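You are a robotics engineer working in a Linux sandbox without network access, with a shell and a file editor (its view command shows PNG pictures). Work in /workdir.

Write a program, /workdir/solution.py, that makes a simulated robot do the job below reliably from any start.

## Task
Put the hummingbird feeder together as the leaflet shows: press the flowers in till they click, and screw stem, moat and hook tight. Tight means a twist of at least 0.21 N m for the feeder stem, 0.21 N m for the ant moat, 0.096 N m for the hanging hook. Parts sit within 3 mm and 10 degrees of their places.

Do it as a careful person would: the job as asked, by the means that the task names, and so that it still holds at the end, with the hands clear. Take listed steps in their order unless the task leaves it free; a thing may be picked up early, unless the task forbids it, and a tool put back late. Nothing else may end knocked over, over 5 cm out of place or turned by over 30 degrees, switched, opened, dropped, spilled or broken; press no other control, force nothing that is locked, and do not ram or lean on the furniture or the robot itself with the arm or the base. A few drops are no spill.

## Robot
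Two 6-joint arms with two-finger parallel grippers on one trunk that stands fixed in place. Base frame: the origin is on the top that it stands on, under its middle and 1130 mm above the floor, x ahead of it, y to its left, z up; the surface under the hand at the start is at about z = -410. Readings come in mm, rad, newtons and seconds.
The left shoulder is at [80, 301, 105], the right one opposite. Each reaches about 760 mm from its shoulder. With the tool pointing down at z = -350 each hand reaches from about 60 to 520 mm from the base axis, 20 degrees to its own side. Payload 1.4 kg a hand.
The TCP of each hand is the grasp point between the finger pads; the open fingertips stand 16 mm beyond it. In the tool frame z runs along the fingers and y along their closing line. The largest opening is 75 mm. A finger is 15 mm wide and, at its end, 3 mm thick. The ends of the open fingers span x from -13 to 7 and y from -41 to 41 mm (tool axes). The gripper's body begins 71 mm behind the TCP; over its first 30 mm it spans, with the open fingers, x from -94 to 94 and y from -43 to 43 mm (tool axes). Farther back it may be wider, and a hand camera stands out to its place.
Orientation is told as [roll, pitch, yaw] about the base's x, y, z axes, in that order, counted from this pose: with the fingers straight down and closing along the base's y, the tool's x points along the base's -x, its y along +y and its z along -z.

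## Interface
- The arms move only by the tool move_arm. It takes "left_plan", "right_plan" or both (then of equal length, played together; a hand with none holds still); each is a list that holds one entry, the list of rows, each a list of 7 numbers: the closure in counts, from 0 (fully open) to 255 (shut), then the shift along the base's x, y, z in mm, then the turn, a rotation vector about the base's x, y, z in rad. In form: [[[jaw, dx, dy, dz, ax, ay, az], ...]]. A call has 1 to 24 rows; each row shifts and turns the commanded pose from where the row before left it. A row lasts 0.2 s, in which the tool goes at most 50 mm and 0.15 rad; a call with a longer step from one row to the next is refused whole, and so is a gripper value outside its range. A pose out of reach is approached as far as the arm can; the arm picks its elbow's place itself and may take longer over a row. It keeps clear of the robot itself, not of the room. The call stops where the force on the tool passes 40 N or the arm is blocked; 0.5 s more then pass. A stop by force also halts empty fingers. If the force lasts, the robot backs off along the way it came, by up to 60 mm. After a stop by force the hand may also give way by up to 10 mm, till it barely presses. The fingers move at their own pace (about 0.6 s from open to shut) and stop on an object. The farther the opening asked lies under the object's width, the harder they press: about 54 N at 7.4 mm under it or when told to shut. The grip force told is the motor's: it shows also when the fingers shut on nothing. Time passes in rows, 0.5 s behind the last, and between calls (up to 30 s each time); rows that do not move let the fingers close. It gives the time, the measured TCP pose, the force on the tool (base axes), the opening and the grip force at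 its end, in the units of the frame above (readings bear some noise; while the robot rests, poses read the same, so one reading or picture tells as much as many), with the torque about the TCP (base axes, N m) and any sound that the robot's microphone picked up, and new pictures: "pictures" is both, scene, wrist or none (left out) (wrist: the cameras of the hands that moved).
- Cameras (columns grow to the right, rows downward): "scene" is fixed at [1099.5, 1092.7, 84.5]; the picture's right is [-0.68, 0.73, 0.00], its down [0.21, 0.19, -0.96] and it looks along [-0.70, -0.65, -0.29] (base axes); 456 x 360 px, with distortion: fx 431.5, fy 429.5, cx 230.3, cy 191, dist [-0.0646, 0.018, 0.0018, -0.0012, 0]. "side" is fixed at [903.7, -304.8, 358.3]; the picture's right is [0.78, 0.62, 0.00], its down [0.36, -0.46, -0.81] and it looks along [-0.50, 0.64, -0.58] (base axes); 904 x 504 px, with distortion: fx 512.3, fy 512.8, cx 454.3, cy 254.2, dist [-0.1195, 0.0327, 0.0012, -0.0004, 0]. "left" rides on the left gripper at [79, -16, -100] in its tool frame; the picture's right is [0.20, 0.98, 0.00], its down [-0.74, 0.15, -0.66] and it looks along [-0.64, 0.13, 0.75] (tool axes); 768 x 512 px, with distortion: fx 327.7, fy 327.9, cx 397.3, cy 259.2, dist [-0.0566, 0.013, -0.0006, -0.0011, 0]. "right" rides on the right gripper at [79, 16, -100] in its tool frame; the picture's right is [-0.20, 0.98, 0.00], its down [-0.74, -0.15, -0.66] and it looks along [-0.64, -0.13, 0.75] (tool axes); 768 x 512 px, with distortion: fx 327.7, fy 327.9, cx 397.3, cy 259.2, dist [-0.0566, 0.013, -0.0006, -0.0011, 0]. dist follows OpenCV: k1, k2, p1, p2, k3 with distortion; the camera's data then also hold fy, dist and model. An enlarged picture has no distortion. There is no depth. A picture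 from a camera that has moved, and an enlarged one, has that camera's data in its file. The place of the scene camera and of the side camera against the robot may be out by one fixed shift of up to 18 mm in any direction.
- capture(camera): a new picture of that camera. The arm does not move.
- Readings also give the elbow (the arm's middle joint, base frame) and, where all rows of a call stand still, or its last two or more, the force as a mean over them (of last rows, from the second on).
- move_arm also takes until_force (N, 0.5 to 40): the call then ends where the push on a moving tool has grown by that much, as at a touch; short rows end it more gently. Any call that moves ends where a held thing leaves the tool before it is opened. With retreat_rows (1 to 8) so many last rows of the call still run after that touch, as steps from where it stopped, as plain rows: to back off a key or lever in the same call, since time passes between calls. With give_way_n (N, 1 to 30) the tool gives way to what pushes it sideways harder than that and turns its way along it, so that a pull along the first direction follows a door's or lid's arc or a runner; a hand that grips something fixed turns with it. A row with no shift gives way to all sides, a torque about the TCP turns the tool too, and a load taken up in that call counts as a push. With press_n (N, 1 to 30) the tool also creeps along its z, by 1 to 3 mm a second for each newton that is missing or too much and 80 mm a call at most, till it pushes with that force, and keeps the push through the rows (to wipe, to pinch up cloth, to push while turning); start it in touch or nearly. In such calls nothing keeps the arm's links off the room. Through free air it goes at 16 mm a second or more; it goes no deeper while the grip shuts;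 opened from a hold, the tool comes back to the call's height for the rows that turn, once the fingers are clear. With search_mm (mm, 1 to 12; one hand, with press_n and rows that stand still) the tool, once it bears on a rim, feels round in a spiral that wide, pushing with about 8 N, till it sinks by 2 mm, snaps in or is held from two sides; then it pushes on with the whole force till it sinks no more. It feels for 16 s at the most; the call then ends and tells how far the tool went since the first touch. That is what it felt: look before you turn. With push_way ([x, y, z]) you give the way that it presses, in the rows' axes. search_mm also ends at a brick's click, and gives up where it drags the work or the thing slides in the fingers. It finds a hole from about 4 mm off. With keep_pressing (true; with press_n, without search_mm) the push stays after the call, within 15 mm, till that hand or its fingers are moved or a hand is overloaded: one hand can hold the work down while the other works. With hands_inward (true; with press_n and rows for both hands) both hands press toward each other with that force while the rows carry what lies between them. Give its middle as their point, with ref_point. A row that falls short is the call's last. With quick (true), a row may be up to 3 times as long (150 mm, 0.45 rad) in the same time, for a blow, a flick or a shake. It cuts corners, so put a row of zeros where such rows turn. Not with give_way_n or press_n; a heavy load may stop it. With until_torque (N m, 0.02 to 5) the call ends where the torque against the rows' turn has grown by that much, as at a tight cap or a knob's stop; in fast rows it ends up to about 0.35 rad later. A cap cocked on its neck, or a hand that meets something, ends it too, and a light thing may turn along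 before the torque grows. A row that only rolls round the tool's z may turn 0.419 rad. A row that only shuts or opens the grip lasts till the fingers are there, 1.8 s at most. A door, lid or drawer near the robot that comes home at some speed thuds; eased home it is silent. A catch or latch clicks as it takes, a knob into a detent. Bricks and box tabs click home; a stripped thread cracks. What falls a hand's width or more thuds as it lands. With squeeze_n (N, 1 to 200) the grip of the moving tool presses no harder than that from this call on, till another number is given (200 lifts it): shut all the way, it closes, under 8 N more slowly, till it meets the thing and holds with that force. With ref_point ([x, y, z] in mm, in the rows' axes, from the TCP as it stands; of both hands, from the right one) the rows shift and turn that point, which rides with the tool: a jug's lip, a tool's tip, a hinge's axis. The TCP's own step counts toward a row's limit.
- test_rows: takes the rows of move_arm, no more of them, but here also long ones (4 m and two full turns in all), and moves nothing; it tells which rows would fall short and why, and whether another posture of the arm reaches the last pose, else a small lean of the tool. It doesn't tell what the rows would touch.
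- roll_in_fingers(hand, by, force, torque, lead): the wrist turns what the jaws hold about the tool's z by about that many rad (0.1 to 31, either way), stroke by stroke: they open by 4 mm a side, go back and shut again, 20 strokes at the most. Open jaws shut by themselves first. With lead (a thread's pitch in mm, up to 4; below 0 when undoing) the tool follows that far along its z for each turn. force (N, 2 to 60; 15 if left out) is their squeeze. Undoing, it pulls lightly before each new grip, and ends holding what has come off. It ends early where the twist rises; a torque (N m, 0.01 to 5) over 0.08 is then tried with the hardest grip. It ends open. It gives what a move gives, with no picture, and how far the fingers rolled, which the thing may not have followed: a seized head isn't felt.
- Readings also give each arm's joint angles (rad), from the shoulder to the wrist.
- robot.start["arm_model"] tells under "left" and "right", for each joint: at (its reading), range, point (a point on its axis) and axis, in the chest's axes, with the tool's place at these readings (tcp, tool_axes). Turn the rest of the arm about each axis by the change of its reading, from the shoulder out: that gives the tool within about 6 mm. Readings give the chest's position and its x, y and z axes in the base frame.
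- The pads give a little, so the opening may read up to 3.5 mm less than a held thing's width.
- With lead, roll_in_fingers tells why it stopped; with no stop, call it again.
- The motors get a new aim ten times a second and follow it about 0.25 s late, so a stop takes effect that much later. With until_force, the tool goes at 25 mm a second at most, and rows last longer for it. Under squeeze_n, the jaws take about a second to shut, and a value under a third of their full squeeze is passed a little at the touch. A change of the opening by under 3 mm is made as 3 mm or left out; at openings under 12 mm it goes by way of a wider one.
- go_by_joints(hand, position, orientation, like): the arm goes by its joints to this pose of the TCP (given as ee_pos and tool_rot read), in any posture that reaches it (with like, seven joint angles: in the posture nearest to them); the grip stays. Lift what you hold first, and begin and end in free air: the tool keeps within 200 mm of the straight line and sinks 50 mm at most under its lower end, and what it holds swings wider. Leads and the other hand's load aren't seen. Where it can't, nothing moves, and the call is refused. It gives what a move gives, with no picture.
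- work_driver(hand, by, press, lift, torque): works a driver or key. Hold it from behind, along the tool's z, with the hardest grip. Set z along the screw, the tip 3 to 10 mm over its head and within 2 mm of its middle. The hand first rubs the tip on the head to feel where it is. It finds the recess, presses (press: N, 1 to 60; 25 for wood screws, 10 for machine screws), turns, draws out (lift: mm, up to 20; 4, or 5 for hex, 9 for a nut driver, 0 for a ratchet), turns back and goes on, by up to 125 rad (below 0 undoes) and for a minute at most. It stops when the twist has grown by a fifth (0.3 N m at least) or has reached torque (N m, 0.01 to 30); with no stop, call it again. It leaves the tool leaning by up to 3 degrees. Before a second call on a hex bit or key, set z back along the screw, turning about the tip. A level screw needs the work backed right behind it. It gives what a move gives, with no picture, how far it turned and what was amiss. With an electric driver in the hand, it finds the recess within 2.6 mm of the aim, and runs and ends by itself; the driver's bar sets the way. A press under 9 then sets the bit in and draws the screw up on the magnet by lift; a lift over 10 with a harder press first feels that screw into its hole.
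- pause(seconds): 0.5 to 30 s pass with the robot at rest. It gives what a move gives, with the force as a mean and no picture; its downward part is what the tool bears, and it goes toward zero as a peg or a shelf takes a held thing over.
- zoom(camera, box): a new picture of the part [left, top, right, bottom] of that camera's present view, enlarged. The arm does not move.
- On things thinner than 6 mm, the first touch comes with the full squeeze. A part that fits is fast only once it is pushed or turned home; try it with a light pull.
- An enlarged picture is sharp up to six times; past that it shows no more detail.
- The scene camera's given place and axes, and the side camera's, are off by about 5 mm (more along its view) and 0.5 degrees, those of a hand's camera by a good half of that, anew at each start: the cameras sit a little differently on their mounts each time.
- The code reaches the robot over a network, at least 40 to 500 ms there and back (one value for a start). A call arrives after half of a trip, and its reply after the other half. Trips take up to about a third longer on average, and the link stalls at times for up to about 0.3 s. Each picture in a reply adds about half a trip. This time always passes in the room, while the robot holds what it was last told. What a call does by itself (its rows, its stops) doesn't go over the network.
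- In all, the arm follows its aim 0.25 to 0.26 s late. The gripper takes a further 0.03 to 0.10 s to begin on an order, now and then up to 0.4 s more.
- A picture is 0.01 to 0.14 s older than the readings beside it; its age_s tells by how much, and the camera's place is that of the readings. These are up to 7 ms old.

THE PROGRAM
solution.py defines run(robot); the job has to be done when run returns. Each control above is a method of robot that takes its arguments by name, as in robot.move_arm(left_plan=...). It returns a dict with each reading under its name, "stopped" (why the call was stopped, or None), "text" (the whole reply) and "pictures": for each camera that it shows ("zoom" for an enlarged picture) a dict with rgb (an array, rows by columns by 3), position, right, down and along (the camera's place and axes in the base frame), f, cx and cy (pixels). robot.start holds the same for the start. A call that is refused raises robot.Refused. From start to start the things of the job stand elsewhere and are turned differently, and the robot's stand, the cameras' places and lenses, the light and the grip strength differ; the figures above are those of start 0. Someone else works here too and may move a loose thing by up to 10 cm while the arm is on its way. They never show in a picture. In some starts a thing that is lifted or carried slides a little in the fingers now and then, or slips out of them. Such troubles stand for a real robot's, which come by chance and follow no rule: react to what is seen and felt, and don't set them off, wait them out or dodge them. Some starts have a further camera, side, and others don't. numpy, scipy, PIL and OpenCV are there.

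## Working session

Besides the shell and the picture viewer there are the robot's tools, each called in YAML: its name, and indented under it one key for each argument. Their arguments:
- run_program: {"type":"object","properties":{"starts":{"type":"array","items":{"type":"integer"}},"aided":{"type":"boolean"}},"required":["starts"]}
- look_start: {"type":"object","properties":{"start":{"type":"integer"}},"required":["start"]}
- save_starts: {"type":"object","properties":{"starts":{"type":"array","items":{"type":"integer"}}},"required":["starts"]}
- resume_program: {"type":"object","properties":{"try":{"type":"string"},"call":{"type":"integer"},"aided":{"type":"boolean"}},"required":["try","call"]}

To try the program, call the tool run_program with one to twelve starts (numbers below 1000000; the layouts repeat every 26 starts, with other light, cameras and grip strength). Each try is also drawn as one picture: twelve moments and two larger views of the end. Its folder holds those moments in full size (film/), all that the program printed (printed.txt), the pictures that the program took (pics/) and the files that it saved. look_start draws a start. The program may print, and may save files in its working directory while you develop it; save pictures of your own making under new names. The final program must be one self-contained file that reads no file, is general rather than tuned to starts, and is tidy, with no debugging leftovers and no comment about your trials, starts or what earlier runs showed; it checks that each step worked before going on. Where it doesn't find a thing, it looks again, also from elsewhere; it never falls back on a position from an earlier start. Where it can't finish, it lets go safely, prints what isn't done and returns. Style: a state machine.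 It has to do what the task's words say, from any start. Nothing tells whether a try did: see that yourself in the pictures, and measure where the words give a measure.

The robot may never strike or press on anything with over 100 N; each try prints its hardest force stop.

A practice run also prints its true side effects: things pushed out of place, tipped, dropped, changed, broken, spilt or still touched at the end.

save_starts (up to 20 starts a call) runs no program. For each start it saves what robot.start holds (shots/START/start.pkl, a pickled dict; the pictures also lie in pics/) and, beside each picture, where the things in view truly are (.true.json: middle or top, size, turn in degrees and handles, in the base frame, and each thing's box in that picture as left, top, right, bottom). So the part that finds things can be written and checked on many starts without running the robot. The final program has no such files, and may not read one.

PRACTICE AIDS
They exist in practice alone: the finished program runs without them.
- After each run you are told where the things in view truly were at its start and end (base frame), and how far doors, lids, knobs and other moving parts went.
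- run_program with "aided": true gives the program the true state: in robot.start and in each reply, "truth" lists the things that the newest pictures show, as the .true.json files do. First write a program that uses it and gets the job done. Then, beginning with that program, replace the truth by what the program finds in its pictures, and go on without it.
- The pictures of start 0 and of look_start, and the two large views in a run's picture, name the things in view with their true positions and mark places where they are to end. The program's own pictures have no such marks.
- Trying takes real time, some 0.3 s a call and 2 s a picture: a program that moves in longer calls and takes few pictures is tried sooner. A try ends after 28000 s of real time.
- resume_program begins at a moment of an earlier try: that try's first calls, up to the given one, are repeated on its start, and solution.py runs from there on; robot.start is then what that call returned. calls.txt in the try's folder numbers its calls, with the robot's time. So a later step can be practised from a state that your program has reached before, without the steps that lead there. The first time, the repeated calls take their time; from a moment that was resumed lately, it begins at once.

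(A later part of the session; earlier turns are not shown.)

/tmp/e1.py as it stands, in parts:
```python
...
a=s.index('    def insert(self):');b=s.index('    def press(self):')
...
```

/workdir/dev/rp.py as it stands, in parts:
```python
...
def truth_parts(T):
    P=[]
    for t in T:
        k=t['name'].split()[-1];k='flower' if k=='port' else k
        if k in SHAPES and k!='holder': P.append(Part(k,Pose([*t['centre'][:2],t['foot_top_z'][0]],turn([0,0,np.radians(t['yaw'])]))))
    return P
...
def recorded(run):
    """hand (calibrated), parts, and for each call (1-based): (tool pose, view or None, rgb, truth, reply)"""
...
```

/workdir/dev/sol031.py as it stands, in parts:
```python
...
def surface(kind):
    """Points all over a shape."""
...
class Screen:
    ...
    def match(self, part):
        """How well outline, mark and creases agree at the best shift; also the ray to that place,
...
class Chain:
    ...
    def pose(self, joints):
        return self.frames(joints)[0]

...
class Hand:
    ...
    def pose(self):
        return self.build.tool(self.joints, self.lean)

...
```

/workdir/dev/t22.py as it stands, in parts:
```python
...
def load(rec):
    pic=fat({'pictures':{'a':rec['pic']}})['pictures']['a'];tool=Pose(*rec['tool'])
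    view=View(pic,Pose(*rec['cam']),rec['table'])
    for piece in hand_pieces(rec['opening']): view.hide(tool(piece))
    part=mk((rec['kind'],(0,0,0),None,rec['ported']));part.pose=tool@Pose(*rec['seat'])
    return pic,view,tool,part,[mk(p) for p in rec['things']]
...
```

```bash
cd /workdir/dev; cat p40_arm.py p50_hand.py; cat d00_dev.py dx.py dv.py mk.sh nt.sh
```

```text
# ---------------------------------------------------------------- the arm's build

REAL_JOINTS = [0, 1, 3, 4, 5, 6]
FINGERTIP = np.array([6.0, 1.6, 15.3])     # its corner on the camera's side, from the pad's middle
PAD_END = np.array([1.0, 0.0, 17.0])       # middle of the fingertips, as they meet things

# Convex pieces of one finger (y counts from its pad) and of the gripper's body, in tool axes.
KNEE = [(6, 0, -13), (6, 7, -13), (-30, 0, -13), (-30, 7, -13)]
FINGER = [np.array([(6, 0, 15.5), (6, 3.3, 15.5), (-4, 0, 15.5), (-4, 3.3, 15.5), *KNEE]),
          np.array([(5, 0, -71), (5, 25, -71), (5, 25, -52), (-70, 0, -45), (-70, 20, -62), *KNEE])]
HOUSING = np.array([(x, y, z) for x in (-94, 7) for y in (-43, 43) for z in (-66, -100)])


def hand_pieces(opening):
    return [HOUSING] + [(piece + [0, opening / 2, 0]) * [1, side, 1]
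                        for piece in FINGER for side in (-1, 1)]


def heading_of(tool):
    """The direction on the table at right angles to the closing line, away from the camera."""
    return np.arctan2(-tool.R[0, 1], tool.R[1, 1])


def tool_reading(reply, hand="left"):
    R = Rotation.from_euler("xyz", reply[hand + "_tool_rot"]).as_matrix()
    return Pose(reply[hand + "_ee_pos"], R @ DOWNWARD)


def camera_reading(picture):
    return Pose(picture["position"], squared_up([picture[k] for k in ("right", "down", "along")]))


class Chain:
    """The joints of the left arm as its own model tells them."""

    def __init__(self, start):
        model = start["arm_model"]["left"]
        chest = np.array(start["chest position"])
        self.zero, self.limits, points, axes = (
            np.array(model[key])[REAL_JOINTS] for key in ("at", "range", "point", "axis"))
        self.points, self.axes = points + chest, unit(axes)
        self.tool = Pose(model["tcp"] + chest, squared_up(model["tool_axes"]))

    def frames(self, joints):
        """The tool's pose, and a point and the axis of each joint."""
        R, p = np.eye(3), np.zeros(3)
        points, axes = np.empty((2, 6, 3))
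        for i, angle in enumerate(joints - self.zero):
            points[i], axes[i] = R @ self.points[i] + p, R @ self.axes[i]
            R = R @ turn(self.axes[i] * angle)
            p = points[i] - R @ self.points[i]
        return Pose(p, R) @ self.tool, points, axes

    def pose(self, joints):
        return self.frames(joints)[0]

    def torques(self, joints, point, force):
        """The torque (N m) that a force at a point puts on each joint."""
        _, points, axes = self.frames(joints)
        return np.cross(axes, point - points) @ force / 1000

    def weight(self, joints):
        """Roughly the torque that the arm's own weight puts on each joint."""
        tool, points, axes = self.frames(joints)
        links = (points[1:4] + points[2:5]) / 2
        middles = np.vstack([links, points[5], points[5] + 40 * tool.axis])
        masses = np.array([1.5, 1.0, 0.45, 0.4, 0.6]) * (np.arange(1, 6) >= np.arange(6)[:, None])
        levers = np.cross(axes[:, None], middles - points[:, None])[..., 2]
        return -0.00981 * np.sum(masses * levers, 1)

    def solve(self, pose, joints):
        """Joint angles for a tool pose, sought from the given ones; None if there are none."""
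        for _ in range(25):
            tool, points, axes = self.frames(joints)
            error = tool.step_to(pose) * [1, 1, 1, 200, 200, 200]
            if np.abs(error).max() < 0.01:
                return joints
            slopes = np.vstack([np.cross(axes, tool.p - points).T, 200 * axes.T])
            step = slopes.T @ np.linalg.solve(slopes @ slopes.T + 9 * np.eye(6), error)
            joints = joints + step * min(1, 0.5 / np.abs(step).max())
            joints[2] = max(joints[2], 0.05)
        return None


class Build:
    """Where the tool and its camera truly are for given joint readings.

    The errors are: height and tilt of the stand, an offset for each joint, the sag of three joints
    per N m, the play of the first joint, and the camera's place on its mount.
    """

    EXPECTED = np.r_[np.zeros(9), 0, 0.0008, 0.012, 0.0023, np.zeros(6)]
    SPREAD = np.r_[10, 0.02, 0.02, 1e-4, [0.03] * 4, 0.1, 0.0005, 0.0005, 0.005, 0.001,
                   [3] * 3, [0.006] * 3]

    def __init__(self, chain, read_mount, errors=EXPECTED):
        self.chain, self.read_mount, self.errors = chain, read_mount, errors
        self.stand = Pose((0, 0, errors[0])).turned(turn([*errors[1:3], 0]), chain.points[0])
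        self.mount = read_mount.nudged(errors[13:])

    def bend(self, weight, lean):
        """What the joints stand beyond their readings."""
        errors = self.errors
        return errors[3:9] + np.r_[-errors[12] * lean, errors[9:12] * weight[1:4], 0, 0]

    def tool(self, joints, lean=0.0):
        return self.stand @ self.chain.pose(joints + self.bend(self.chain.weight(joints), lean))

    def solve(self, pose, near, lean=0.0, margin=0.02):
        """The joint readings that put the tool at a true pose; None if it is out of reach."""
        joints = self.chain.solve(self.stand.inverse @ pose, near)
        if joints is None:
            return None
        joints = joints - self.bend(self.chain.weight(joints), lean)
        low, high = self.chain.limits.T
        return joints if np.all((joints > low + margin) & (joints < high - margin)) else None


def calibrate(build, surveys, tips, places):
    """Fits the arm's errors and the parts' places to what the camera saw.

    surveys holds (joints, lean, camera pose assumed, {kind: Fit}), tips holds (view, point in the
    tool, pixel), places the rough position of each kind.
    """
    kinds = list(places)
    count = len(Build.EXPECTED)
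    jitter = np.r_[[0.4] * 3, [0.002] * 3]
    weights, whiteners = [], []
    for joints, _, camera, fits in surveys:
        weights.append(build.chain.weight(joints))
        slopes = np.vstack([fit.slopes_about(camera.p) for fit in fits.values()]) * jitter
        whiteners.append(np.linalg.inv(np.linalg.cholesky(np.eye(len(slopes)) + slopes @ slopes.T)))

    def unpack(values):
        spots = {kind: np.r_[xy, TABLE_Z] for kind, xy in zip(kinds, values[count:].reshape(-1, 2))}
        return Build(build.chain, build.read_mount, values[:count]), spots

    def misfit(values):
        trial, spots = unpack(values)
        rows = [(trial.errors - Build.EXPECTED) / Build.SPREAD]
        for (joints, lean, camera, fits), weight, whitener in zip(surveys, weights, whiteners):
            true = trial.stand @ build.chain.pose(joints + trial.bend(weight, lean)) @ trial.mount
            back = camera @ true.inverse
            rows.append(whitener @ np.concatenate([
                fit.misfit(back @ Pose(spots[kind], fit.pose.levelled().R))
                for kind, fit in fits.items()]))
        for view, point, pixel in tips:
            view.pose = trial.mount
            rows.append((view.project(point) - pixel) / (0.12 * view.scale(point)))
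        return np.concatenate(rows)

    start = np.r_[build.errors, np.ravel([places[kind][:2] for kind in kinds])]
    scale = np.r_[Build.SPREAD, np.full(2 * len(kinds), 5.0)]
    result = least_squares(misfit, start, x_scale=scale, loss="soft_l1", f_scale=1.5, max_nfev=25)
    note("calibrated", np.sqrt(np.mean(result.fun ** 2)), np.median(np.abs(result.fun)))
    return unpack(result.x)

# ---------------------------------------------------------------- moving the hand

class Setback(Exception):
    """A step did not work out and has to be taken up again."""


class Hand:
    """The left arm, steered in true poses, with its gripper and camera."""

    TRAIL = np.array([4, 12, 6.5, 7, 5, 4]) / 1000     # how far each joint trails its command
    DRAW_IN = 4.0
    STIFFNESS = np.array([80, 80, 80, 10, 10, 10])     # N m per rad

    def __init__(self, robot):
        self.robot = robot
        start = robot.start
        self.chain = Chain(start)
        self.build = Build(self.chain,
                           tool_reading(start).inverse @ camera_reading(start["pictures"]["left"]))
        self.aim = self.goal = np.array(start["left_joint angles"])[REAL_JOINTS]
        self.way = self.trim = np.zeros(6)
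        self.lean = 0.0
        self.closure = 0.0
        self.sounds = ""
        self.table_colour = np.ones(3)
        self.read(start)

    def read(self, reply):
        joints = np.array(reply["left_joint angles"])[REAL_JOINTS]
        tool, points, axes = self.chain.frames(joints)
        slopes = np.vstack([np.cross(axes, tool.p - points).T / 0.15, axes.T / 0.001])
        error = tool.step_to(tool_reading(reply)) / np.repeat([0.15, 0.001], 3)
        joints += np.linalg.solve(slopes.T @ slopes + np.eye(6) / 0.0007 ** 2, slopes.T @ error)
        self.joints = joints
        self.clock = reply["t"]
        self.opening = reply["left_grip_width"]
        self.push, self.twist = reply["left_ft_force"][2], reply["left_ft_torque"][2]
        self.sounds += "".join(line for line in reply.get("text", "").splitlines()
                               if line.startswith("heard"))

    @property
    def pose(self):
        return self.build.tool(self.joints, self.lean)

    def command(self, aims, **options):
        """Commands the joints through the aims; tells whether the arm was left to do so."""
        last, rows, swivel = self.chain.pose(self.aim), [], self.joints[0]
        for aim in aims:
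            if abs(aim[0] - swivel) > 0.008:
                self.lean, swivel = np.sign(aim[0] - swivel), aim[0]
            goal = self.chain.pose(aim)
            length = np.linalg.norm(last.step_to(goal).reshape(2, 3), axis=1)
            for left in range(int(np.max(length / [48, 0.145])) + 1, 0, -1):
                step = last.step_to(goal) / left
                step = np.r_[step[:3].round(1), step[3:].round(3)]
                last = last.nudged(step)
                rows.append([self.closure, *step.tolist()])
        for first in range(0, len(rows), 24):
            reply = self.robot.move_arm(left_plan=[rows[first:first + 24]], **options)
            self.read(reply)
            if reply["stopped"] or "out of reach" in reply["text"]:
                self.aim = self.goal = self.joints
                self.way = self.trim = np.zeros(6)
                return False
        reached = self.chain.solve(last, aim)
        self.aim = aim if reached is None else reached
        return True

    def follow(self, path, press=0.0, **options):
        """Takes the joints through some postures, leading them by as much as they trail.

        With press, they are also led by what makes the tool bear down with that force.
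        """
        aims = []
        give = 1 / self.STIFFNESS + self.build.errors[[9, 9, 10, 11, 11, 11]]
        for joints in path:
            self.way = np.clip(self.way + (joints - self.goal) / 0.002, -1, 1)
            self.goal = joints
            load = self.chain.torques(joints, self.chain.pose(joints)(PAD_END), -press * UP)
            aims.append(joints + self.TRAIL * self.way + self.trim + give * load)
        return self.command(aims, **options)

    def go(self, path):
        """Follows a path on which nothing should be in the way."""
        if not path:
            raise Setback("the arm has no way there")
        if not self.follow(path):
            raise Setback("the arm was stopped on its way")

    def sweep(self, first, last):
        """The postures on the way from one to another by the joints."""
        poses = [self.chain.pose(joints) for joints in np.linspace(first, last, 9)]
        longest = np.max([np.linalg.norm(a.step_to(b).reshape(2, 3), axis=1)
                          for a, b in zip(poses, poses[1:])], 0)
        return list(np.linspace(first, last, int(8 * np.max(longest / [32, 0.11])) + 2)[1:])

    def through(self, joints, poses):
        """The postures that lead on from one through some poses; none if they are out of reach."""
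        path = [joints]
        for pose in poses:
            path.append(self.build.solve(pose, path[-1], self.lean, 0.0))
            if path[-1] is None:
                return []
        return path[1:]

    def line(self, joints, pose, stride):
        """The postures, stride mm apart, on a straight line to a pose."""
        start = self.build.tool(joints, self.lean)
        step = start.step_to(pose)
        count = int(max(np.linalg.norm(step[:3]) / stride, np.linalg.norm(step[3:]) / 0.1)) + 1
        return self.through(joints, [start.nudged(step * (i + 1) / count) for i in range(count)])

    def move(self, pose, stride=10.0):
        path = self.line(self.goal, pose, stride)
        self.go(path + path[-1:])

    def off(self, pose):
        """How far the tool is from a pose, in mm; height and turn count less."""
        return np.linalg.norm(self.pose.step_to(pose) * [1, 1, 0.4, 30, 30, 15])

    def come_down(self, pose, rise=9.0):
        """Comes down onto a pose in free air, each joint from one side; learns from the miss."""
        top = self.line(self.goal, pose.shifted(UP * rise), 10)
        down = top and self.line(top[-1], pose, 3.1)
        if down:
            travel = down[-1] - top[-1]
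            sway = np.where(travel > 0.001, -1, 1) * np.maximum(0, 0.008 - np.abs(travel))
            down = top + [top[-1] + sway, top[-1]] + down + down[-1:] * 3
        self.go(down)
        miss = self.goal - self.joints
        note("  down", self.pose.step_to(pose)[:3], (self.trim * 1000).round(), self.way.round(1))
        trim = self.trim + (0.45 if np.abs(miss).max() < 0.02 else 0.9) * miss
        self.trim = np.clip(trim, -0.012, 0.012)
        self.aim = self.aim - (trim - self.trim)   # more than friction: the command has strayed

    def settle(self, pose, tolerance):
        for _ in range(4):
            if self.off(pose) > tolerance:
                self.come_down(pose)
        if self.off(pose) > tolerance + 2.5:
            raise Setback("the hand does not come to its place")

    def lift(self, height):
        """Goes straight up, by less if the arm does not reach so high.

        The arm draws in as its joints reverse, so it is aimed outward by as much.
        """
        outward = turn(UP * self.bearing(self.pose.p)) @ [self.DRAW_IN, 0, 0]
        for rise in np.arange(height, 0, -10):
            levels = np.linspace(min(8, rise), rise, int(rise / 10) + 1)
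            path = self.through(self.goal, [self.pose.shifted(outward + UP * z) for z in levels])
            if path:
                return self.go(path + path[-1:])

    def relax(self):
        self.goal, self.way = self.joints, np.zeros(6)
        self.command([self.joints] * 2)

    def set_opening(self, opening):
        self.closure = float(np.clip(round(255 * (1 - opening / 75)), 0, 255))
        self.command([self.aim])

    def shut(self):
        """Shuts the fingers softly, so that they do not fling a light part, and then firmly."""
        self.closure = 255.0
        for squeeze in (8, 200):
            self.command([self.aim], squeeze_n=squeeze)

    def picture(self):
        return self.robot.capture(camera="left")["pictures"]["left"]

    def look(self):
        return self.view(self.picture(), self.pose, self.opening)

    def look_closer(self, view, point, radius):
        """An enlarged picture of what lies round a point in the present view."""
        half = np.clip(radius * view.scale(point), 43, 250) * np.array([1.5, 1])
        centre = np.clip(view.project(point), half, view.size - half)
        box = np.r_[centre - half, centre + half].astype(int).tolist()
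        picture = self.robot.zoom(camera="left", box=box)["pictures"]["zoom"]
        return self.view(picture, self.pose, self.opening)

    def view(self, picture, tool, opening):
        """A picture with its true camera, and with the hand itself masked."""
        view = View(picture, tool @ self.build.mount, self.table_colour)
        for piece in hand_pieces(opening):
            view.hide(tool(piece))
        return view

    def guess(self, pose):
        """A posture from which to seek the joints for a pose."""
        outward = self.bearing(pose.p)
        return np.array([-outward, 1.2, 1.3, 0.5, 1.57, wrap(heading_of(pose) - outward)])

    def posture(self, pose):
        return self.build.solve(pose, self.guess(pose))

    def bearing(self, point):
        x, y, _ = point - self.chain.points[0]
        return np.arctan2(y, x)

    def facing(self, point, yaw=0.0, tilt=0.0):
        return turn(UP * (self.bearing(point) + yaw)) @ turn([0, -tilt, 0]) @ DOWNWARD

import pickle,traceback,time,sys,base64,zlib
np.set_printoptions(precision=2,suppress=True,linewidth=200)
NOTES=[];CALLS=[]
def note(*a):
    t=f"[{len(CALLS)}] "+" ".join(f"{x:.2f}" if isinstance(x,float) else str(x) for x in a);NOTES.append(t)
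    if ECHO: print(t)
ECHO=False
def slim(r):
    r=dict(r)
    if r.get('pictures'): r['pictures']={k:dict(v,rgb=None) for k,v in r['pictures'].items()}
    return r
RESUME=None
def fatten(r):
    r=dict(r)
    if r.get('pictures'): r['pictures']={k:dict(v,rgb=(cv2.imread(v['rgb']) if isinstance(v['rgb'],str) else cv2.imdecode(np.frombuffer(v['rgb'],np.uint8),1))[:,:,::-1].copy()) for k,v in r['pictures'].items()}
    return r
def load_calls(d):
    import glob,os
    st,calls,*parent=pickle.load(open(d+'/calls.pkl','rb'))
    if parent:
        k=0
        if parent[0]:
            st,old=load_calls('/workdir/runs/'+parent[0][0]);k=parent[0][1];calls[:k]=old[:k]
        else:
            for c,v in st['pictures'].items(): v['rgb']=d+'/pics/000_%s.png'%c
        F=[f for f in sorted(glob.glob(d+'/pics/*.png'),key=lambda f:int(os.path.basename(f).split('_')[0])) if not os.path.basename(f).startswith('000_')]
        P=[v for c in calls[k:] for v in c[2].get('pictures',{}).values()]
        assert len(F)==len(P),(len(F),len(P))
        for f,v in zip(F,P): v['rgb']=f
    return st,calls
class Spy:
    def __init__(s,robot):
        s.robot=robot;s.start=robot.start;s.Refused=robot.Refused;s.old=[]
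        if RESUME and not getattr(type(robot),'replay',0):
            st,calls=load_calls('/workdir/runs/'+RESUME[0]);s.start=fatten(st);s.old=calls[:RESUME[1]]
        s.truth=s.start.get('truth')
    def __getattr__(s,name):
        def call(**k):
            if len(CALLS)<len(s.old):
                n,kk,r=s.old[len(CALLS)];r=fatten(r)
                if n!=name or kk!=k: NOTES.append('[%d] DIFFERS'%len(CALLS))
                k=kk
            else: r=getattr(s.robot,name)(**k)
            CALLS.append((name,k,slim(r)))
            if r.get('truth'): s.truth=r['truth'];TRUTH.clear();TRUTH.update(enumerate(r['truth']))
            odd=[l[:150] for l in r.get('text','').split('\n') if (l.startswith(('stopped','heard')) or 'out of reach' in l) and 'as much as was asked' not in l]
            if odd: note('!',odd)
            return r
        return call
def spied(fn):
    def run(robot):
        spy=Spy(robot)
        try: fn(spy)
        except Exception: note(traceback.format_exc());print(NOTES[-1][-1200:])
        if not getattr(type(robot),'replay',0):
            import resource;note('cpu',time.process_time(),'MB',resource.getrusage(0).ru_maxrss//1000);pickle.dump((slim(spy.start),CALLS,RESUME),open('calls.pkl','wb'));open('notes.txt','w').write("\n".join(NOTES)+"\n")
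    return run
TRUTH={}
def truth(part):
    T=[t for t in TRUTH.values() if t['name'].split()[-1]==('port' if part.kind=='flower' else part.kind)]
    if not T: return ''
    t=min(T,key=lambda t:np.linalg.norm(np.array(t['centre'][:2])-part.pose.p[:2]))
    return "T(%d %d z%d y%d t%d)"%(*t['centre'][:2],np.mean(t['foot_top_z'])+410-(59 if part.kind=='hook' else part.height)/2+0.5,t['yaw'],t['tilt'])
class Tester(Job):
    def __init__(s,robot):
        super().__init__(robot)
        s.rng=np.random.default_rng(int(robot.start['right_ee_pos'][0]*10)+int(abs(robot.start['left_ee_pos'][1])*10))
        s.shove=0
        s.drops={int(s.rng.choice([10,9,7,5,4,4,2,1,1,3]))}
    def choose(s):
        if s.steps and len(s.steps)==s.shove:
            s.shove=None;b=s.bench;way=np.array([(250 if len(s.steps)==13 else 268)-b.feeder[0].pose.p[0],0,0]);b.way_out=lambda:way
            note('SHOVE',len(s.steps))
            try: s.make_room()
            finally: del b.way_out
        return super().choose()
    def carry(s):
        hand=s.hand
        if len(s.steps) in s.drops:
            s.drops.remove(len(s.steps));more=s.rng.choice([0,0,30,60])
            if more: hand.lift(more)
            note('DROP',s.step.kind,more)
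            hand.set_opening(s.grip.opening);hand.set_opening(0);s.feel_held()
        return super().carry()
TIME_LIMIT=3300
run=spied(lambda robot:(Tester if 'truth' in robot.start else Job)(robot).run())
TIME_LIMIT=3300
run=spied(run)
#!/bin/bash
cd /workdir/dev; cat p[0-9][0-9]_*.py d00_dev.py "$@" > ../solution.py
#!/bin/bash
# nt.sh RUN_START : notes, squeezed
n=$(printf %03d ${1%_*}); sed -e 's/  */ /g' -e 's/\[ /[/g' -e 's/ \]/]/g' -e 's/ \[\]//g' /workdir/runs/${n}_start${1#*_}/notes.txt | cut -c1-${2:-230}
```

```bash
cd /workdir/dev; ./nt.sh 31_220 200 | awk -F'[][]' '$2>=915 && $2<=945' | head -40; ls /workdir/runs/031_start220 /workdir/runs/031_start220/film; ./nt.sh 31_246 200 | awk -F'[][]' '$2>=825 && $2<=880' | head -50
```

```text
[915] tighten 0.24 53.31 T(336 333 z139 y162 t0) T(336 333 z0 y86 t0) 29.53 31.00
[916] tighten 0.27 48.07 T(336 333 z139 y160 t0) T(336 333 z0 y86 t0) 29.62 30.70
[917] tighten 0.26 51.67 T(336 333 z139 y159 t0) T(336 333 z0 y86 t0) 29.59 31.10
[918] tighten 0.27 53.73 T(336 333 z139 y157 t0) T(336 333 z0 y86 t0) 29.65 30.80
[919] tighten 0.27 52.25 T(336 333 z139 y156 t0) T(336 333 z0 y85 t0) 30.01 29.80
[920] tighten 0.30 57.61 T(336 333 z139 y155 t0) T(336 333 z0 y85 t0) 29.89 31.40
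[921] tighten 0.27 56.61 T(336 333 z139 y153 t0) T(336 333 z0 y85 t0) 29.68 31.70
[922] tighten 0.30 55.28 T(336 333 z139 y152 t0) T(336 333 z0 y85 t0) 29.89 30.30
[923] tighten 0.30 54.82 T(337 333 z139 y150 t0) T(336 333 z0 y84 t0) 29.86 31.10
[927] tight after 3.07 idle 0.04
[928] == CHECK moat
[929] feeder 0 False 11 0.64 173 [0.5 2.85 -0.] -0.00 T(338 334 z0 y84 t0)
[929] check 0.79 [0.54 -0.24 0.] [-2.08 1.06] 0.83 T(338 334 z139 y150 t0) T(338 334 z0 y84 t0)
[929] == CHOOSE None
[929] == APPROACH hook
[930] SETBACK the hand cannot get at the hook
[930] == RECOVER hook
[934] == CHOOSE hook
[934] == APPROACH hook
[935] SETBACK the hand cannot get at the hook
[935] == RECOVER hook
[939] == CHOOSE hook
[939] == APPROACH hook
[940] SETBACK the hand cannot get at the hook
[940] == RECOVER hook
[943] == CHOOSE hook
[943] == APPROACH hook
[944] SETBACK the hand cannot get at the hook
[944] == RECOVER hook
/workdir/runs/031_start220:
calls.pkl
calls.txt
film
film.png
notes.txt
pics
printed.txt
solution.py

/workdir/runs/031_start220/film:
00_0s.png
01_58s.png
02_126s.png
03_202s.png
04_314s.png
05_485s.png
06_668s.png
07_922s.png
08_1141s.png
09_1408s.png
10_1646s.png
11_1934s.png
[825] tighten 0.26 48.03 T(333 335 z139 y81 t0) T(333 335 z0 y88 t0) 26.53 31.80
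[826] tighten 0.26 46.06 T(333 335 z139 y79 t0) T(333 335 z0 y88 t0) 26.56 30.90
[827] tighten 0.30 50.58 T(333 335 z139 y78 t0) T(333 335 z0 y88 t0) 26.44 31.40
[828] tighten 0.32 50.20 T(333 335 z139 y77 t0) T(333 335 z0 y88 t0) 25.99 32.50
[829] tighten 0.34 49.06 T(333 335 z139 y75 t0) T(333 335 z0 y88 t0) 25.96 31.10
[833] tight after 3.04 idle 0.04
[834] == CHECK moat
[835] feeder 0 False 11 0.92 210 [-0.03 1.15 0.] 0.00 T(333 335 z0 y88 t0)
[835] check 0.96 [0.37 0.22 0.] [-1.15 -0.92] 0.87 T(333 335 z139 y75 t0) T(333 335 z0 y88 t0)
[835] == CHOOSE None
[835] == APPROACH hook
[839] down [1.06 1.17 1.31] [0. 0. 0. 0. 0. 0.] [-1. 1. -1. -1. -1. -1.]
[840] SETBACK the hook is not where it was
[840] == RECOVER hook
[844] == CHOOSE hook
[844] == SEEK hook
[863] votes hook 0.15 [452. 310. -404.]
[863] attitude hook 0.08604705 [435.08 296.58 21.84] 15.16 T(424 309 z0 y70 t0)
[863] SETBACK the hook is not in sight
[863] == RECOVER hook
[867] == CHOOSE hook
[867] == SEEK hook
```

```bash
cd /workdir/dev; ls /workdir/runs/031_start246/pics | tail -70 | head -20; cat rp.py; cat replay.py
```

```text
867_zoom.json
867_zoom.png
894_left.json
894_left.png
899_left.json
899_left.png
907_left.json
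907_left.png
909_left.json
909_left.png
911_left.json
911_left.png
913_left.json
913_left.png
915_left.json
915_left.png
919_left.json
919_left.png
921_left.json
921_left.png
from replay import *
def program(echo=True):
    G={};exec(''.join(open(f).read() for f in sorted(glob.glob('/workdir/dev/p[0-9][0-9]_*.py'))+['/workdir/dev/d00_dev.py']),G);G['ECHO']=echo;return G
globals().update({k:v for k,v in program().items() if not k.startswith('__')})
def truth_parts(T):
    P=[]
    for t in T:
        k=t['name'].split()[-1];k='flower' if k=='port' else k
        if k in SHAPES and k!='holder': P.append(Part(k,Pose([*t['centre'][:2],t['foot_top_z'][0]],turn([0,0,np.radians(t['yaw'])]))))
    return P
def draw(view,rgb,parts,others=(),sc=1,reach=4):
    im=cv2.resize(rgb,None,fx=sc,fy=sc,interpolation=cv2.INTER_CUBIC)
    for p in parts:
        e=Edges(view,[p],[q for q in [*parts,*others] if q is not p],1.5)
        if len(e.points)<2: continue
        e.search(reach);m=e.misfit(e.points)
        for uv,f,d in zip(view.project(e.points),e.found,m):
            cv2.circle(im,tuple(((uv+0.5)*sc*16-8).astype(int)),14,(0,255,0) if f and abs(d)<1.5 else (0,0,255),-1,cv2.LINE_AA,4)
    return im
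def recorded(run):
    """hand (calibrated), parts, and for each call (1-based): (tool pose, view or None, rgb, truth, reply)"""
    import os
    r=Rep(run);park_right_arm(r);H=Hand(r);f=rundir(run)+'/cal.pkl'
    if os.path.exists(f):
        e,H.table_colour,P=pickle.load(open(f,'rb'));H.build=Build(H.chain,H.build.read_mount,e);parts=[Part(k,Pose(p)) for k,p in P]
    else:
        views,parts=survey(H)[:2];pickle.dump((H.build.errors,H.table_colour,[(p.kind,p.pose.p) for p in parts]),open(f,'wb'))
    H.joints=np.array(r.start['left_joint angles'])[REAL_JOINTS];C={};T=None
    for i,(n,k,rep) in enumerate(r.calls):
        if 'left_joint angles' in rep and n!='zoom' and n!='capture': H.read(rep)
        T=rep.get('truth') or T
        C[i+1]=(H.pose,H.opening,rep,T)
    def get(i):
        tool,op,rep,T=C[i];pic=list(fat(rep)['pictures'].values())[0];return H.view(pic,tool,op),pic['rgb'],tool
    return H,{p.kind:p for p in parts},C,get
def outline(view,rgb,parts,others=(),sc=1,box=None):
    """all visible contours"""
    im=cv2.resize(rgb,None,fx=sc,fy=sc,interpolation=cv2.INTER_CUBIC);eye=view.pose.p
    for p in parts:
        pts=p.contours(eye,3/view.scale(p.middle)/sc*2)[0];t=first_hit([*parts,*others],eye,unit(pts-eye))[0];pts=pts[t>np.linalg.norm(pts-eye,axis=1)-0.8]
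        for uv in view.project(pts): cv2.circle(im,tuple(((uv+0.5)*sc*16-8).astype(int)),10,(0,255,255),-1,cv2.LINE_AA,4)
    return im if box is None else im[box[1]*sc:box[3]*sc,box[0]*sc:box[2]*sc]
"""python replay.py RUN : runs ../solution.py against the recorded replies"""
from tl import *
import sys
_G={};exec('import cv2,numpy as np\n'+open('/workdir/dev/d00_dev.py').read(),_G);fat=_G['fatten'];load_calls=_G['load_calls']
class End(BaseException): pass
class Rep:
    replay=1
    class Refused(Exception): pass
    def __init__(s,n,stop=None):
        st,s.calls=load_calls(rundir(n));s.start=fat(st);s.i=0;s.stop=stop
    def __getattr__(s,name):
        def call(**k):
            if s.i>=len(s.calls) or s.i==s.stop: raise End('end')
            n,kk,r=s.calls[s.i];s.i+=1
            if n!=name or kk.get('pictures')!=k.get('pictures'): raise End(f'diverged at {s.i}: {n} vs {name}')
            return fat(r)
        return call
if __name__=='__main__':
    G={};exec(open(sys.argv[2] if len(sys.argv)>2 else '/workdir/solution.py').read(),G);G['ECHO']=True
    try: G['run'](Rep(sys.argv[1]))
    except End as e: print(e)
```

```bash
cd /workdir/dev; cat > t28.py <<'E'
from rp import *
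H,P,C,get=recorded('31_246')
ims=[]
for i in range(836,864):
    rep=C[i][2]
    if rep.get('pictures'):
        v,rgb,tool=get(i);print(i,tool.p.round());ims.append(cv2.resize(rgb,(600,400)))
ims=ims[:9]
while len(ims)%3: ims.append(ims[0]*0)
cv2.imwrite('/tmp/a.png',np.vstack([np.hstack(ims[i:i+3]) for i in range(0,len(ims),3)])[:,:,::-1])
E
python3 t28.py 2>&1 | tail -12
```

```text
[0] survey [1, 2, 3, 5, 3, 6, 3, 3, 4, 5, 6, 4, 6, 3, 1] 12
[0] calibrated 0.90 0.54
[0] survey [1, 2, 3, 5, 3, 6, 3, 3, 4, 5, 6, 4, 6, 3, 1] 12
840 [ 450.  301. -272.]
847 [289. 106. -89.]
849 [336. 125. -90.]
851 [380. 289. -91.]
853 [352. 491. -89.]
855 [350. 545. -90.]
859 [ 384.  200. -187.]
861 [ 398.  295. -186.]
863 [ 388.  390. -187.]
```

View /tmp/a.png

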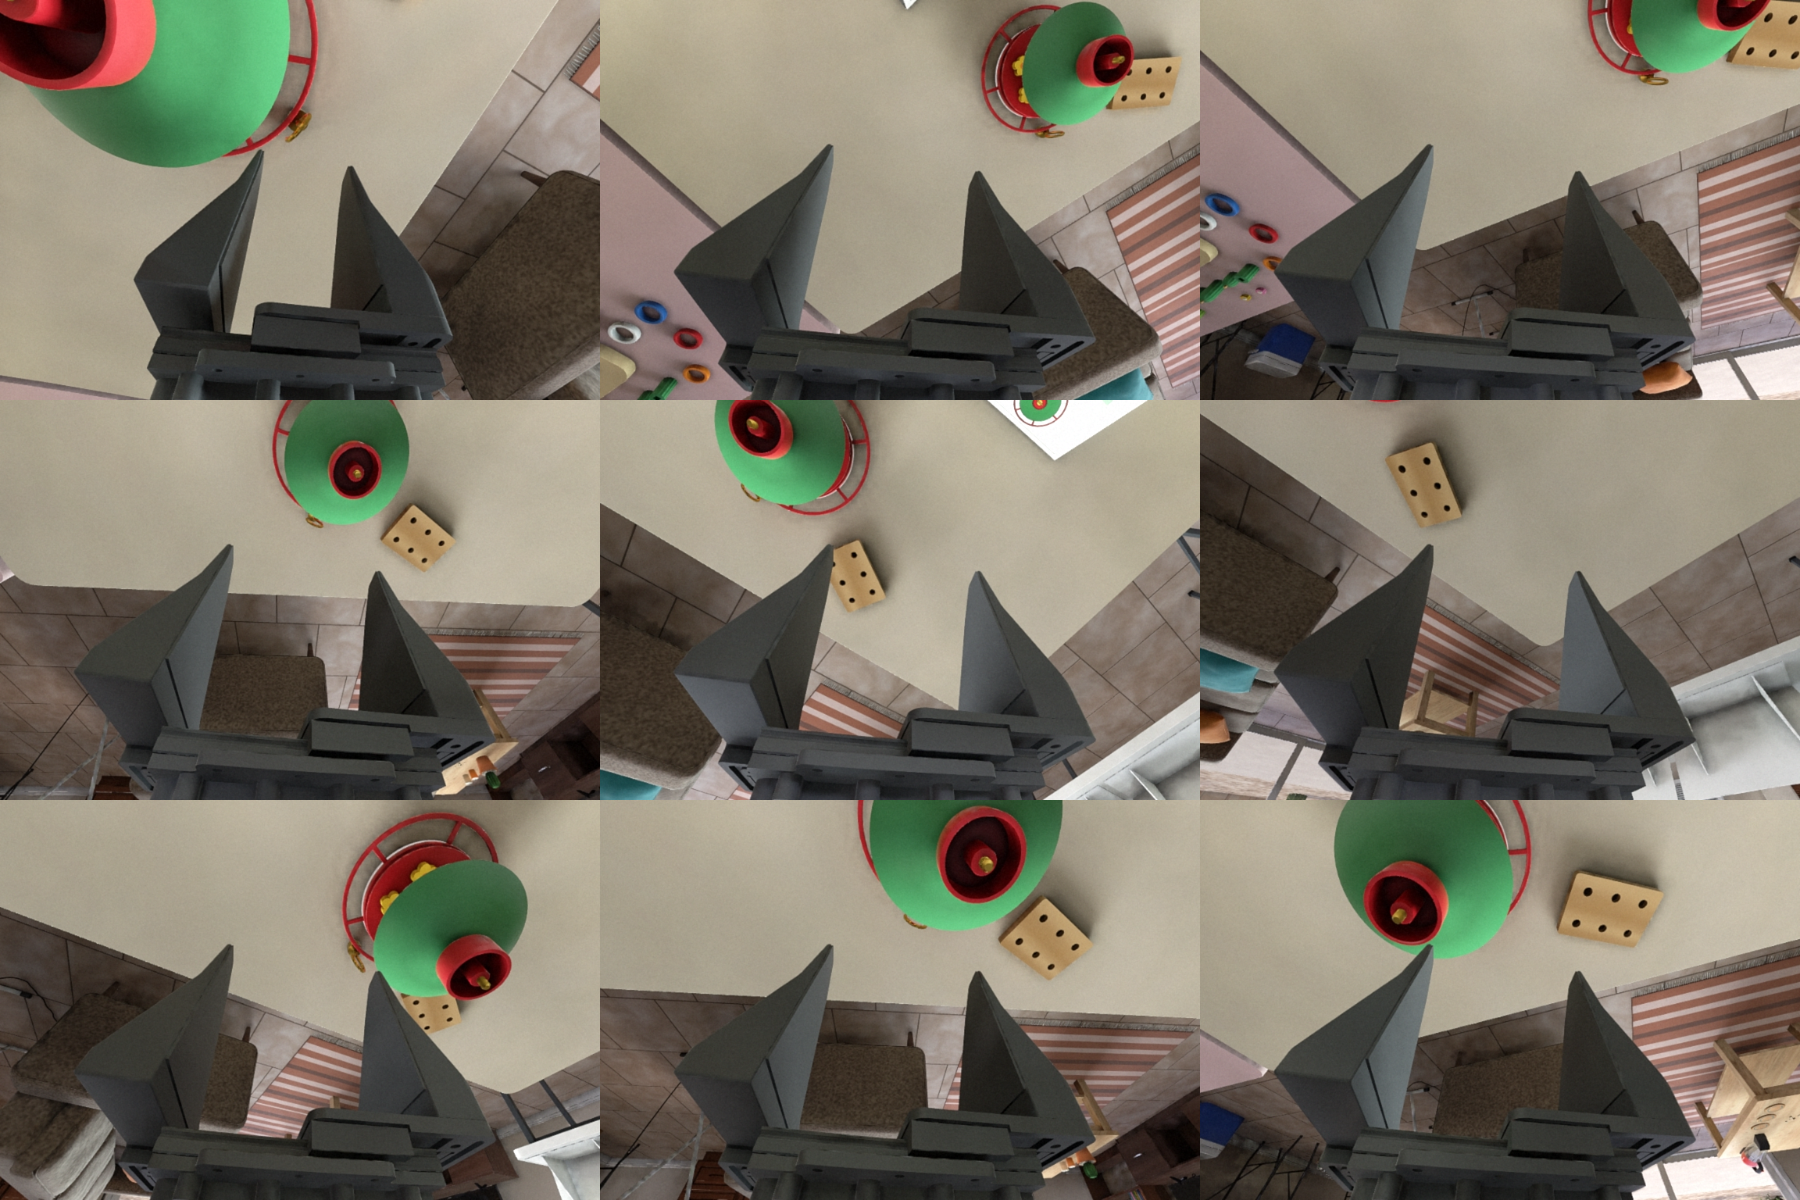

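```bash
cd /workdir/dev; cat > t29.py <<'E'
import re,sys
for run in sys.argv[1:]:
    a,b=run.split('_');out=[];st=None;last=None
    for l in open('/workdir/runs/%03d_start%s/notes.txt'%(int(a),b)):
        m=re.match(r'\[(\d+)\] == (\w+) (\w+)',l)
        if m: st=m.group(2)[:3]+':'+m.group(3)[:2]
        if re.match(r'\[\d+\]\s+feeder',l):
            t=re.findall(r'T\((\d+) (\d+) z0 y(-?\d+)',l)
            if t:
                p=tuple(map(int,t[-1][:2]))
                if p!=last: out.append('%s%s'%(st,'(%d,%d)'%p if last is None else '%+d%+d'%(p[0]-last[0],p[1]-last[1])));last=p
    print(run,' '.join(out),last);print()
E
python3 t29.py 31_220 31_246 31_222 31_253 31_249 31_255
```

```text
31_220 CAR:ri(315,332) CHE:ri+1+0 CHE:gu+1+0 CHE:co-1+0 INS:fl+1+0 CHE:fl+1+0 CHE:fl-2+0 CHE:fl+1-1 SCR:st+1+0 SCR:st+1+0 SCR:st+1+0 SCR:st+2+0 CHE:st+1+0 SCR:mo+1+0 SCR:mo+2-1 SCR:mo+1+0 SCR:mo+2+0 SCR:mo+1+0 SCR:mo+1-1 SCR:mo+1+0 SCR:mo+1+0 SCR:mo+1+1 SCR:mo+1+0 CHE:mo+3+4 (338, 334)

31_246 CAR:ri(315,332) CHE:co+1+0 CHE:fl+1+0 CHE:fl-1+0 SCR:st+1+1 SCR:st+1+0 SCR:st+1+0 SCR:st+1+0 SCR:st+1+0 CHE:st+2+0 SCR:mo+2+0 SCR:mo+1+0 SCR:mo+1+0 SCR:mo+0+1 SCR:mo+2+0 SCR:mo+1+1 CHE:mo+3+0 (333, 335)

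31_222 CAR:ri(343,363) CHE:gu+0+1 CHE:co+0+1 CHE:fl+1-1 INS:fl+1+0 CHE:fl+1-3 SCR:st+2+0 SCR:st+1+0 SCR:st+1+1 SCR:st+2+0 CHE:st+1-1 SCR:mo+1+0 SCR:mo+1+0 SCR:mo+2+1 SCR:mo+2+1 SCR:mo+4-1 SCR:mo+0+1 SCR:mo+1+0 SCR:mo+0+1 CHE:mo+1+1 SCR:ho+1+0 SCR:ho+1+0 SCR:ho+1+0 SCR:ho+1+0 SCR:ho+1-1 SCR:ho+1+0 SCR:ho+1+0 SCR:ho+1+0 SCR:ho+1+1 SCR:ho+1+0 SCR:ho+1+0 CHE:ho+1-1 (377, 364)

31_253 CAR:ri(369,334) CHE:ri+1+1 CHE:gu-1+0 INS:fl+1+0 SCR:st+1+0 SCR:st+1+1 SCR:st+2-1 SCR:st+1+0 SCR:st+1+0 SCR:st+2+0 SCR:st-1+0 SCR:st+3+0 SCR:st+2-1 CHE:sh+1+0 SCR:mo+1+0 SCR:mo+1+0 SCR:mo+1+0 SCR:mo+1+0 SCR:mo+1+0 SCR:mo+2+0 SCR:mo+1+0 SCR:mo+1+0 SCR:mo+1+0 SCR:mo+5-1 SCR:mo+1+0 SCR:mo+2+0 SCR:mo+1+0 SCR:mo+1+0 SCR:mo+1+0 SCR:mo+1-1 SCR:mo+1+1 SCR:mo+1-1 SCR:mo+3+0 SCR:mo+0-1 CHE:mo+1+1 (411, 332)

31_249 CAR:ri(341,325) CHE:ri+1+3 CHE:gu+0-2 CHE:co+0+1 CHE:fl-2-1 CHE:fl-3+0 SCR:st+0+1 SCR:st+2+0 SCR:st+0+1 CHE:st+1+0 CHE:sh+1+0 SCR:mo+1+1 SCR:mo-2+2 SCR:mo+0+1 SCR:mo-2-2 SCR:mo+1+1 CHE:mo-1+1 SCR:ho+0+1 SCR:ho+1+0 SCR:ho+0+1 SCR:ho+1+1 SCR:ho+1+1 SCR:ho-1+0 CHE:ho+1+0 (341, 336)

31_255 CAR:ri(345,356) CHE:ri-1+0 CHE:gu+1+1 CHE:fl-1+0 CHE:fl+0-1 CHE:fl-1-1 CHE:fl-1-1 SCR:st-1+0 SCR:st+0+1 SCR:st+0-1 CHE:st+0-2 CHE:sh+1+0 SCR:mo-1+0 SCR:mo+1+0 SCR:mo+0+1 SCR:mo+0+1 CHE:mo-1-2 SCR:ho+1-1 SCR:ho+0-2 SCR:ho+1+1 (343, 350)
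```

```bash
cd /workdir/dev; ./nt.sh 31_220 200 | grep -n "regrip\|stroke\|== \(SCREW\|TIGHT\|CHECK\)\|tight after" | grep -v "== SCREW" | awk -F'[][]' '$2>=450' | cut -d: -f2- | head -70
```

```text
[450] regrip 20.80 [-0.08 -0.23 1.72] T(318 331 z55 y163 t0)
[453] stroke False 0.07 [0.4 -0.38 -2.44] [-0.23 -0.39] T(319 331 z54 y66 t0) T(319 331 z0 y91 t0) 
[454] stroke False -0.01 [0.21 -1.73 -2.43] [0.36 -0.39] T(319 331 z54 y-28 t0) T(319 331 z0 y91 t0) 
[466] regrip 21.00 [-0.41 -0.04 0.96] T(319 331 z54 y-29 t0)
[469] stroke False 0.02 [0.08 -0.17 -1.6] [-0.26 -0.4] T(319 331 z54 y-125 t0) T(319 331 z0 y91 t0) 
[470] stroke False 0.00 [-0.17 -1.62 -1.83] [0.29 -0.49] T(319 331 z53 y141 t0) T(319 331 z0 y91 t0) 
[481] regrip 20.80 [-0.33 0.23 0.84] T(319 331 z53 y141 t0)
[484] stroke False 0.04 [0.39 -0.55 -1.38] [-0.02 -0.38] T(320 331 z53 y44 t0) T(320 331 z0 y91 t0) 
[485] stroke False 0.03 [0.08 -2.3 -1.42] [0.28 -0.71] T(320 331 z53 y-50 t0) T(320 331 z0 y91 t0) 
[495] regrip 20.80 [-2.11 -0.32 0.9] T(322 332 z53 y-50 t0)
[498] stroke False 0.06 [1.47 0.64 -1.75] [0.45 -0.16] T(322 332 z53 y-114 t0) T(322 332 z0 y91 t0) 
[499] stroke False 0.02 [1.99 -1.15 -1.9] [0.83 -0.77] T(322 332 z52 y177 t0) T(322 332 z0 y91 t0) 
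[500] stroke False 0.00 [0.66 -1.98 -1.88] [0.99 -0.87] T(321 331 z53 y119 t0) T(322 331 z1 y90 t0) 
[509] regrip 20.80 [0.09 0.4 1.02] T(321 331 z52 y120 t0)
[512] stroke False 0.02 [-0.44 0.17 -1.63] [-0.18 -0.23] T(322 331 z52 y54 t0) T(322 331 z0 y91 t0) 
[513] stroke True -0.05 [-1.14 -0.55 -1.34] [-0.13 -0.1] T(322 331 z52 y-5 t0) T(322 331 z0 y91 t0) 
[514] == TIGHTEN stem
[531] tight after 3.03 idle 0.02
[532] == CHECK stem
[594] == CHECK shade
[660] regrip 46.00 [-1.06 -0.06 -0.51] T(325 331 z142 y174 t0)
[663] stroke True -0.07 [2.07 -0.42 0.26] [0.14 -0.62] T(326 330 z142 y158 t0) T(326 330 z0 y90 t0) 
[664] == TIGHTEN moat
[687] regrip 45.80 [-0.31 0.3 -0.06] T(326 330 z142 y150 t0)
[690] stroke False 0.05 [2.03 -1.38 -0.6] [-0.32 -0.3] T(326 330 z142 y53 t0) T(326 330 z0 y90 t0) 
[691] stroke False 0.05 [0.86 -3.28 -0.87] [0.23 -0.62] T(326 330 z141 y-41 t0) T(326 330 z0 y90 t0) 
[702] regrip 46.80 [-1.15 -0.59 0.84] T(328 330 z142 y-41 t0)
[705] stroke True -0.01 [1.46 0.32 -1.04] [0.22 -0.22] T(328 330 z142 y-52 t0) T(327 330 z0 y90 t0) 
[706] == TIGHTEN moat
[727] regrip 45.40 [-0.29 -0.89 -0.22] T(330 330 z141 y-61 t0)
[730] stroke False 0.05 [3.14 -1.32 -0.51] [-0. -0.24] T(330 330 z141 y-158 t0) T(330 330 z0 y90 t0) 
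[731] stroke False 0.04 [0.66 -4.6 -0.55] [0.39 -0.72] T(330 330 z141 y108 t0) T(330 330 z0 y90 t0) 
[743] regrip 46.80 [-1.01 0.08 -0.17] T(331 330 z141 y108 t0)
[746] stroke True -0.03 [1.67 -0.31 0.03] [-0.02 -0.64] T(331 330 z141 y92 t0) T(331 329 z0 y90 t0) 
[747] == TIGHTEN moat
[769] regrip 46.00 [-1.24 -1.06 0.54] T(332 329 z141 y84 t0)
[772] stroke False 0.05 [3.07 -1.28 -0.92] [0.06 -0.55] T(332 329 z140 y-13 t0) T(332 329 z0 y90 t0) 
[773] stroke False 0.01 [0.53 -4.52 -1.14] [0.33 -1.1] T(332 329 z140 y-108 t0) T(332 329 z0 y90 t0) 
[783] regrip 46.90 [-1.07 0.51 0.79] T(332 329 z140 y-108 t0)
[786] stroke True -0.01 [0.84 -0.26 -0.96] [0.05 -0.41] T(332 330 z140 y-126 t0) T(332 329 z0 y90 t0) 
[787] == TIGHTEN moat
[806] regrip 46.90 [-0.57 -0.06 -0.1] T(332 329 z140 y-135 t0)
[809] stroke True -0.04 [0.74 0.05 -0.13] [-0.2 -1.] T(333 329 z140 y-170 t0) T(333 329 z0 y90 t0) 
[810] == TIGHTEN moat
[830] regrip 45.80 [-0.45 -1.09 0.41] T(333 329 z140 y-179 t0)
[833] stroke True 0.00 [0.71 1.07 -0.69] [0.05 0.18] T(334 330 z140 y175 t0) T(333 329 z0 y90 t0) 
[834] == TIGHTEN moat
[855] regrip 46.90 [-0.69 -0.76 0.55] T(335 330 z140 y165 t0)
[858] stroke False 0.01 [1.84 0.74 -1.25] [0.19 -0.05] T(335 330 z140 y101 t0) T(335 330 z0 y90 t0) 
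[859] stroke False 0.04 [2.51 -3.07 -0.93] [0.56 -0.64] T(335 330 z140 y32 t0) T(335 330 z0 y90 t0) 
[860] stroke False 0.03 [0.54 -3.83 -1.15] [0.24 -1.02] T(335 330 z139 y-26 t0) T(335 330 z0 y90 t0) 
[870] regrip 46.40 [0. 0.16 0.23] T(335 330 z139 y-26 t0)
[873] stroke True 0.01 [0.13 0.05 -0.52] [0.04 -0.34] T(335 330 z139 y-40 t0) T(335 330 z0 y90 t0) 
[874] == TIGHTEN moat
[897] regrip 46.60 [-0.12 -0.73 1.38] T(335 330 z139 y-54 t0)
[900] stroke False 0.05 [1. 1.45 -1.78] [-0.14 0.13] T(335 331 z139 y-119 t0) T(335 331 z0 y89 t0) 
[901] stroke True 0.02 [1.36 0.3 -1.51] [0.13 0.1] T(335 332 z139 y174 t0) T(335 332 z0 y88 t0) 
[902] == TIGHTEN moat
[927] tight after 3.07 idle 0.04
[928] == CHECK moat
```

```bash
cd /workdir/dev; ls ../shots | head -60 | tr '\n' ' '; cat > t30.py <<'E'
from rp import *
import json,os
seen={}
for d in sorted(glob.glob('/workdir/shots/*')):
    n=int(os.path.basename(d))
    if n%26 in seen: continue
    T={}
    for f in glob.glob(d+'/**/*.true.json',recursive=True):
        j=json.load(open(f));j=j if isinstance(j,list) else j.get('things',j)
        for t in j: T[t['name']]=t
    P=truth_parts(T.values());dish=[p for p in P if p.kind=='dish']
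    if not dish: continue
    seen[n%26]=1;c=dish[0].pose.p
    R={}
    for p in P:
        if p.kind not in('dish','ring'): R[p.kind]=min(R.get(p.kind,999),np.linalg.norm((p.pose(surface(p.kind))-c)[:,:2],axis=1).min())
    print(n%26,c[:2],[(k,round(v)) for k,v in sorted(R.items(),key=lambda kv:kv[1])[:4]])
E
python3 t30.py
```

```text
0 1 10 11 12 13 14 15 16 17 18 19 2 20 21 22 23 24 25 3 4 5 6 7 8 9 0 [343. 367.] [('cover', 102), ('stem', 128), ('hook', 167), ('guard', 192)]
1 [331. 313.] [('cover', 145), ('hook', 183), ('guard', 193), ('flower', 208)]
10 [321. 307.] [('hook', 120), ('stem', 155), ('cover', 176), ('guard', 213)]
11 [369. 307.] [('hook', 98), ('cover', 152), ('stem', 171), ('guard', 183)]
12 [315. 332.] [('hook', 98), ('cover', 107), ('guard', 207), ('stem', 212)]
13 [338. 323.] [('cover', 125), ('stem', 149), ('hook', 179), ('guard', 190)]
14 [343. 363.] [('stem', 106), ('cover', 115), ('hook', 180), ('flower', 204)]
15 [341. 325.] [('cover', 106), ('hook', 128), ('guard', 178), ('stem', 201)]
16 [320. 356.] [('cover', 120), ('stem', 159), ('hook', 194), ('guard', 218)]
17 [314. 346.] [('cover', 107), ('hook', 116), ('stem', 168), ('guard', 231)]
18 [337. 355.] [('cover', 108), ('stem', 126), ('guard', 156), ('hook', 174)]
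19 [369. 334.] [('cover', 126), ('hook', 130), ('stem', 131), ('guard', 172)]
2 [334. 354.] [('stem', 107), ('cover', 114), ('guard', 162), ('hook', 164)]
20 [341. 322.] [('hook', 122), ('cover', 139), ('stem', 164), ('flower', 193)]
21 [345. 356.] [('cover', 149), ('hook', 193), ('stem', 204), ('guard', 213)]
22 [382. 335.] [('hook', 106), ('cover', 155), ('guard', 156), ('stem', 157)]
23 [361. 351.] [('cover', 105), ('stem', 130), ('hook', 173), ('guard', 194)]
24 [333. 301.] [('cover', 130), ('guard', 176), ('stem', 208), ('hook', 209)]
25 [320. 328.] [('hook', 139), ('cover', 140), ('stem', 144), ('guard', 186)]
3 [312. 325.] [('stem', 119), ('hook', 130), ('cover', 149), ('guard', 220)]
4 [379. 326.] [('stem', 110), ('hook', 129), ('cover', 152), ('guard', 178)]
5 [345. 305.] [('cover', 123), ('hook', 146), ('stem', 146), ('guard', 159)]
6 [369. 357.] [('cover', 122), ('hook', 167), ('stem', 178), ('guard', 187)]
7 [367. 301.] [('stem', 110), ('hook', 120), ('guard', 157), ('cover', 162)]
8 [319. 309.] [('hook', 111), ('cover', 154), ('guard', 200), ('stem', 206)]
9 [344. 354.] [('cover', 126), ('stem', 127), ('hook', 163), ('guard', 182)]
```

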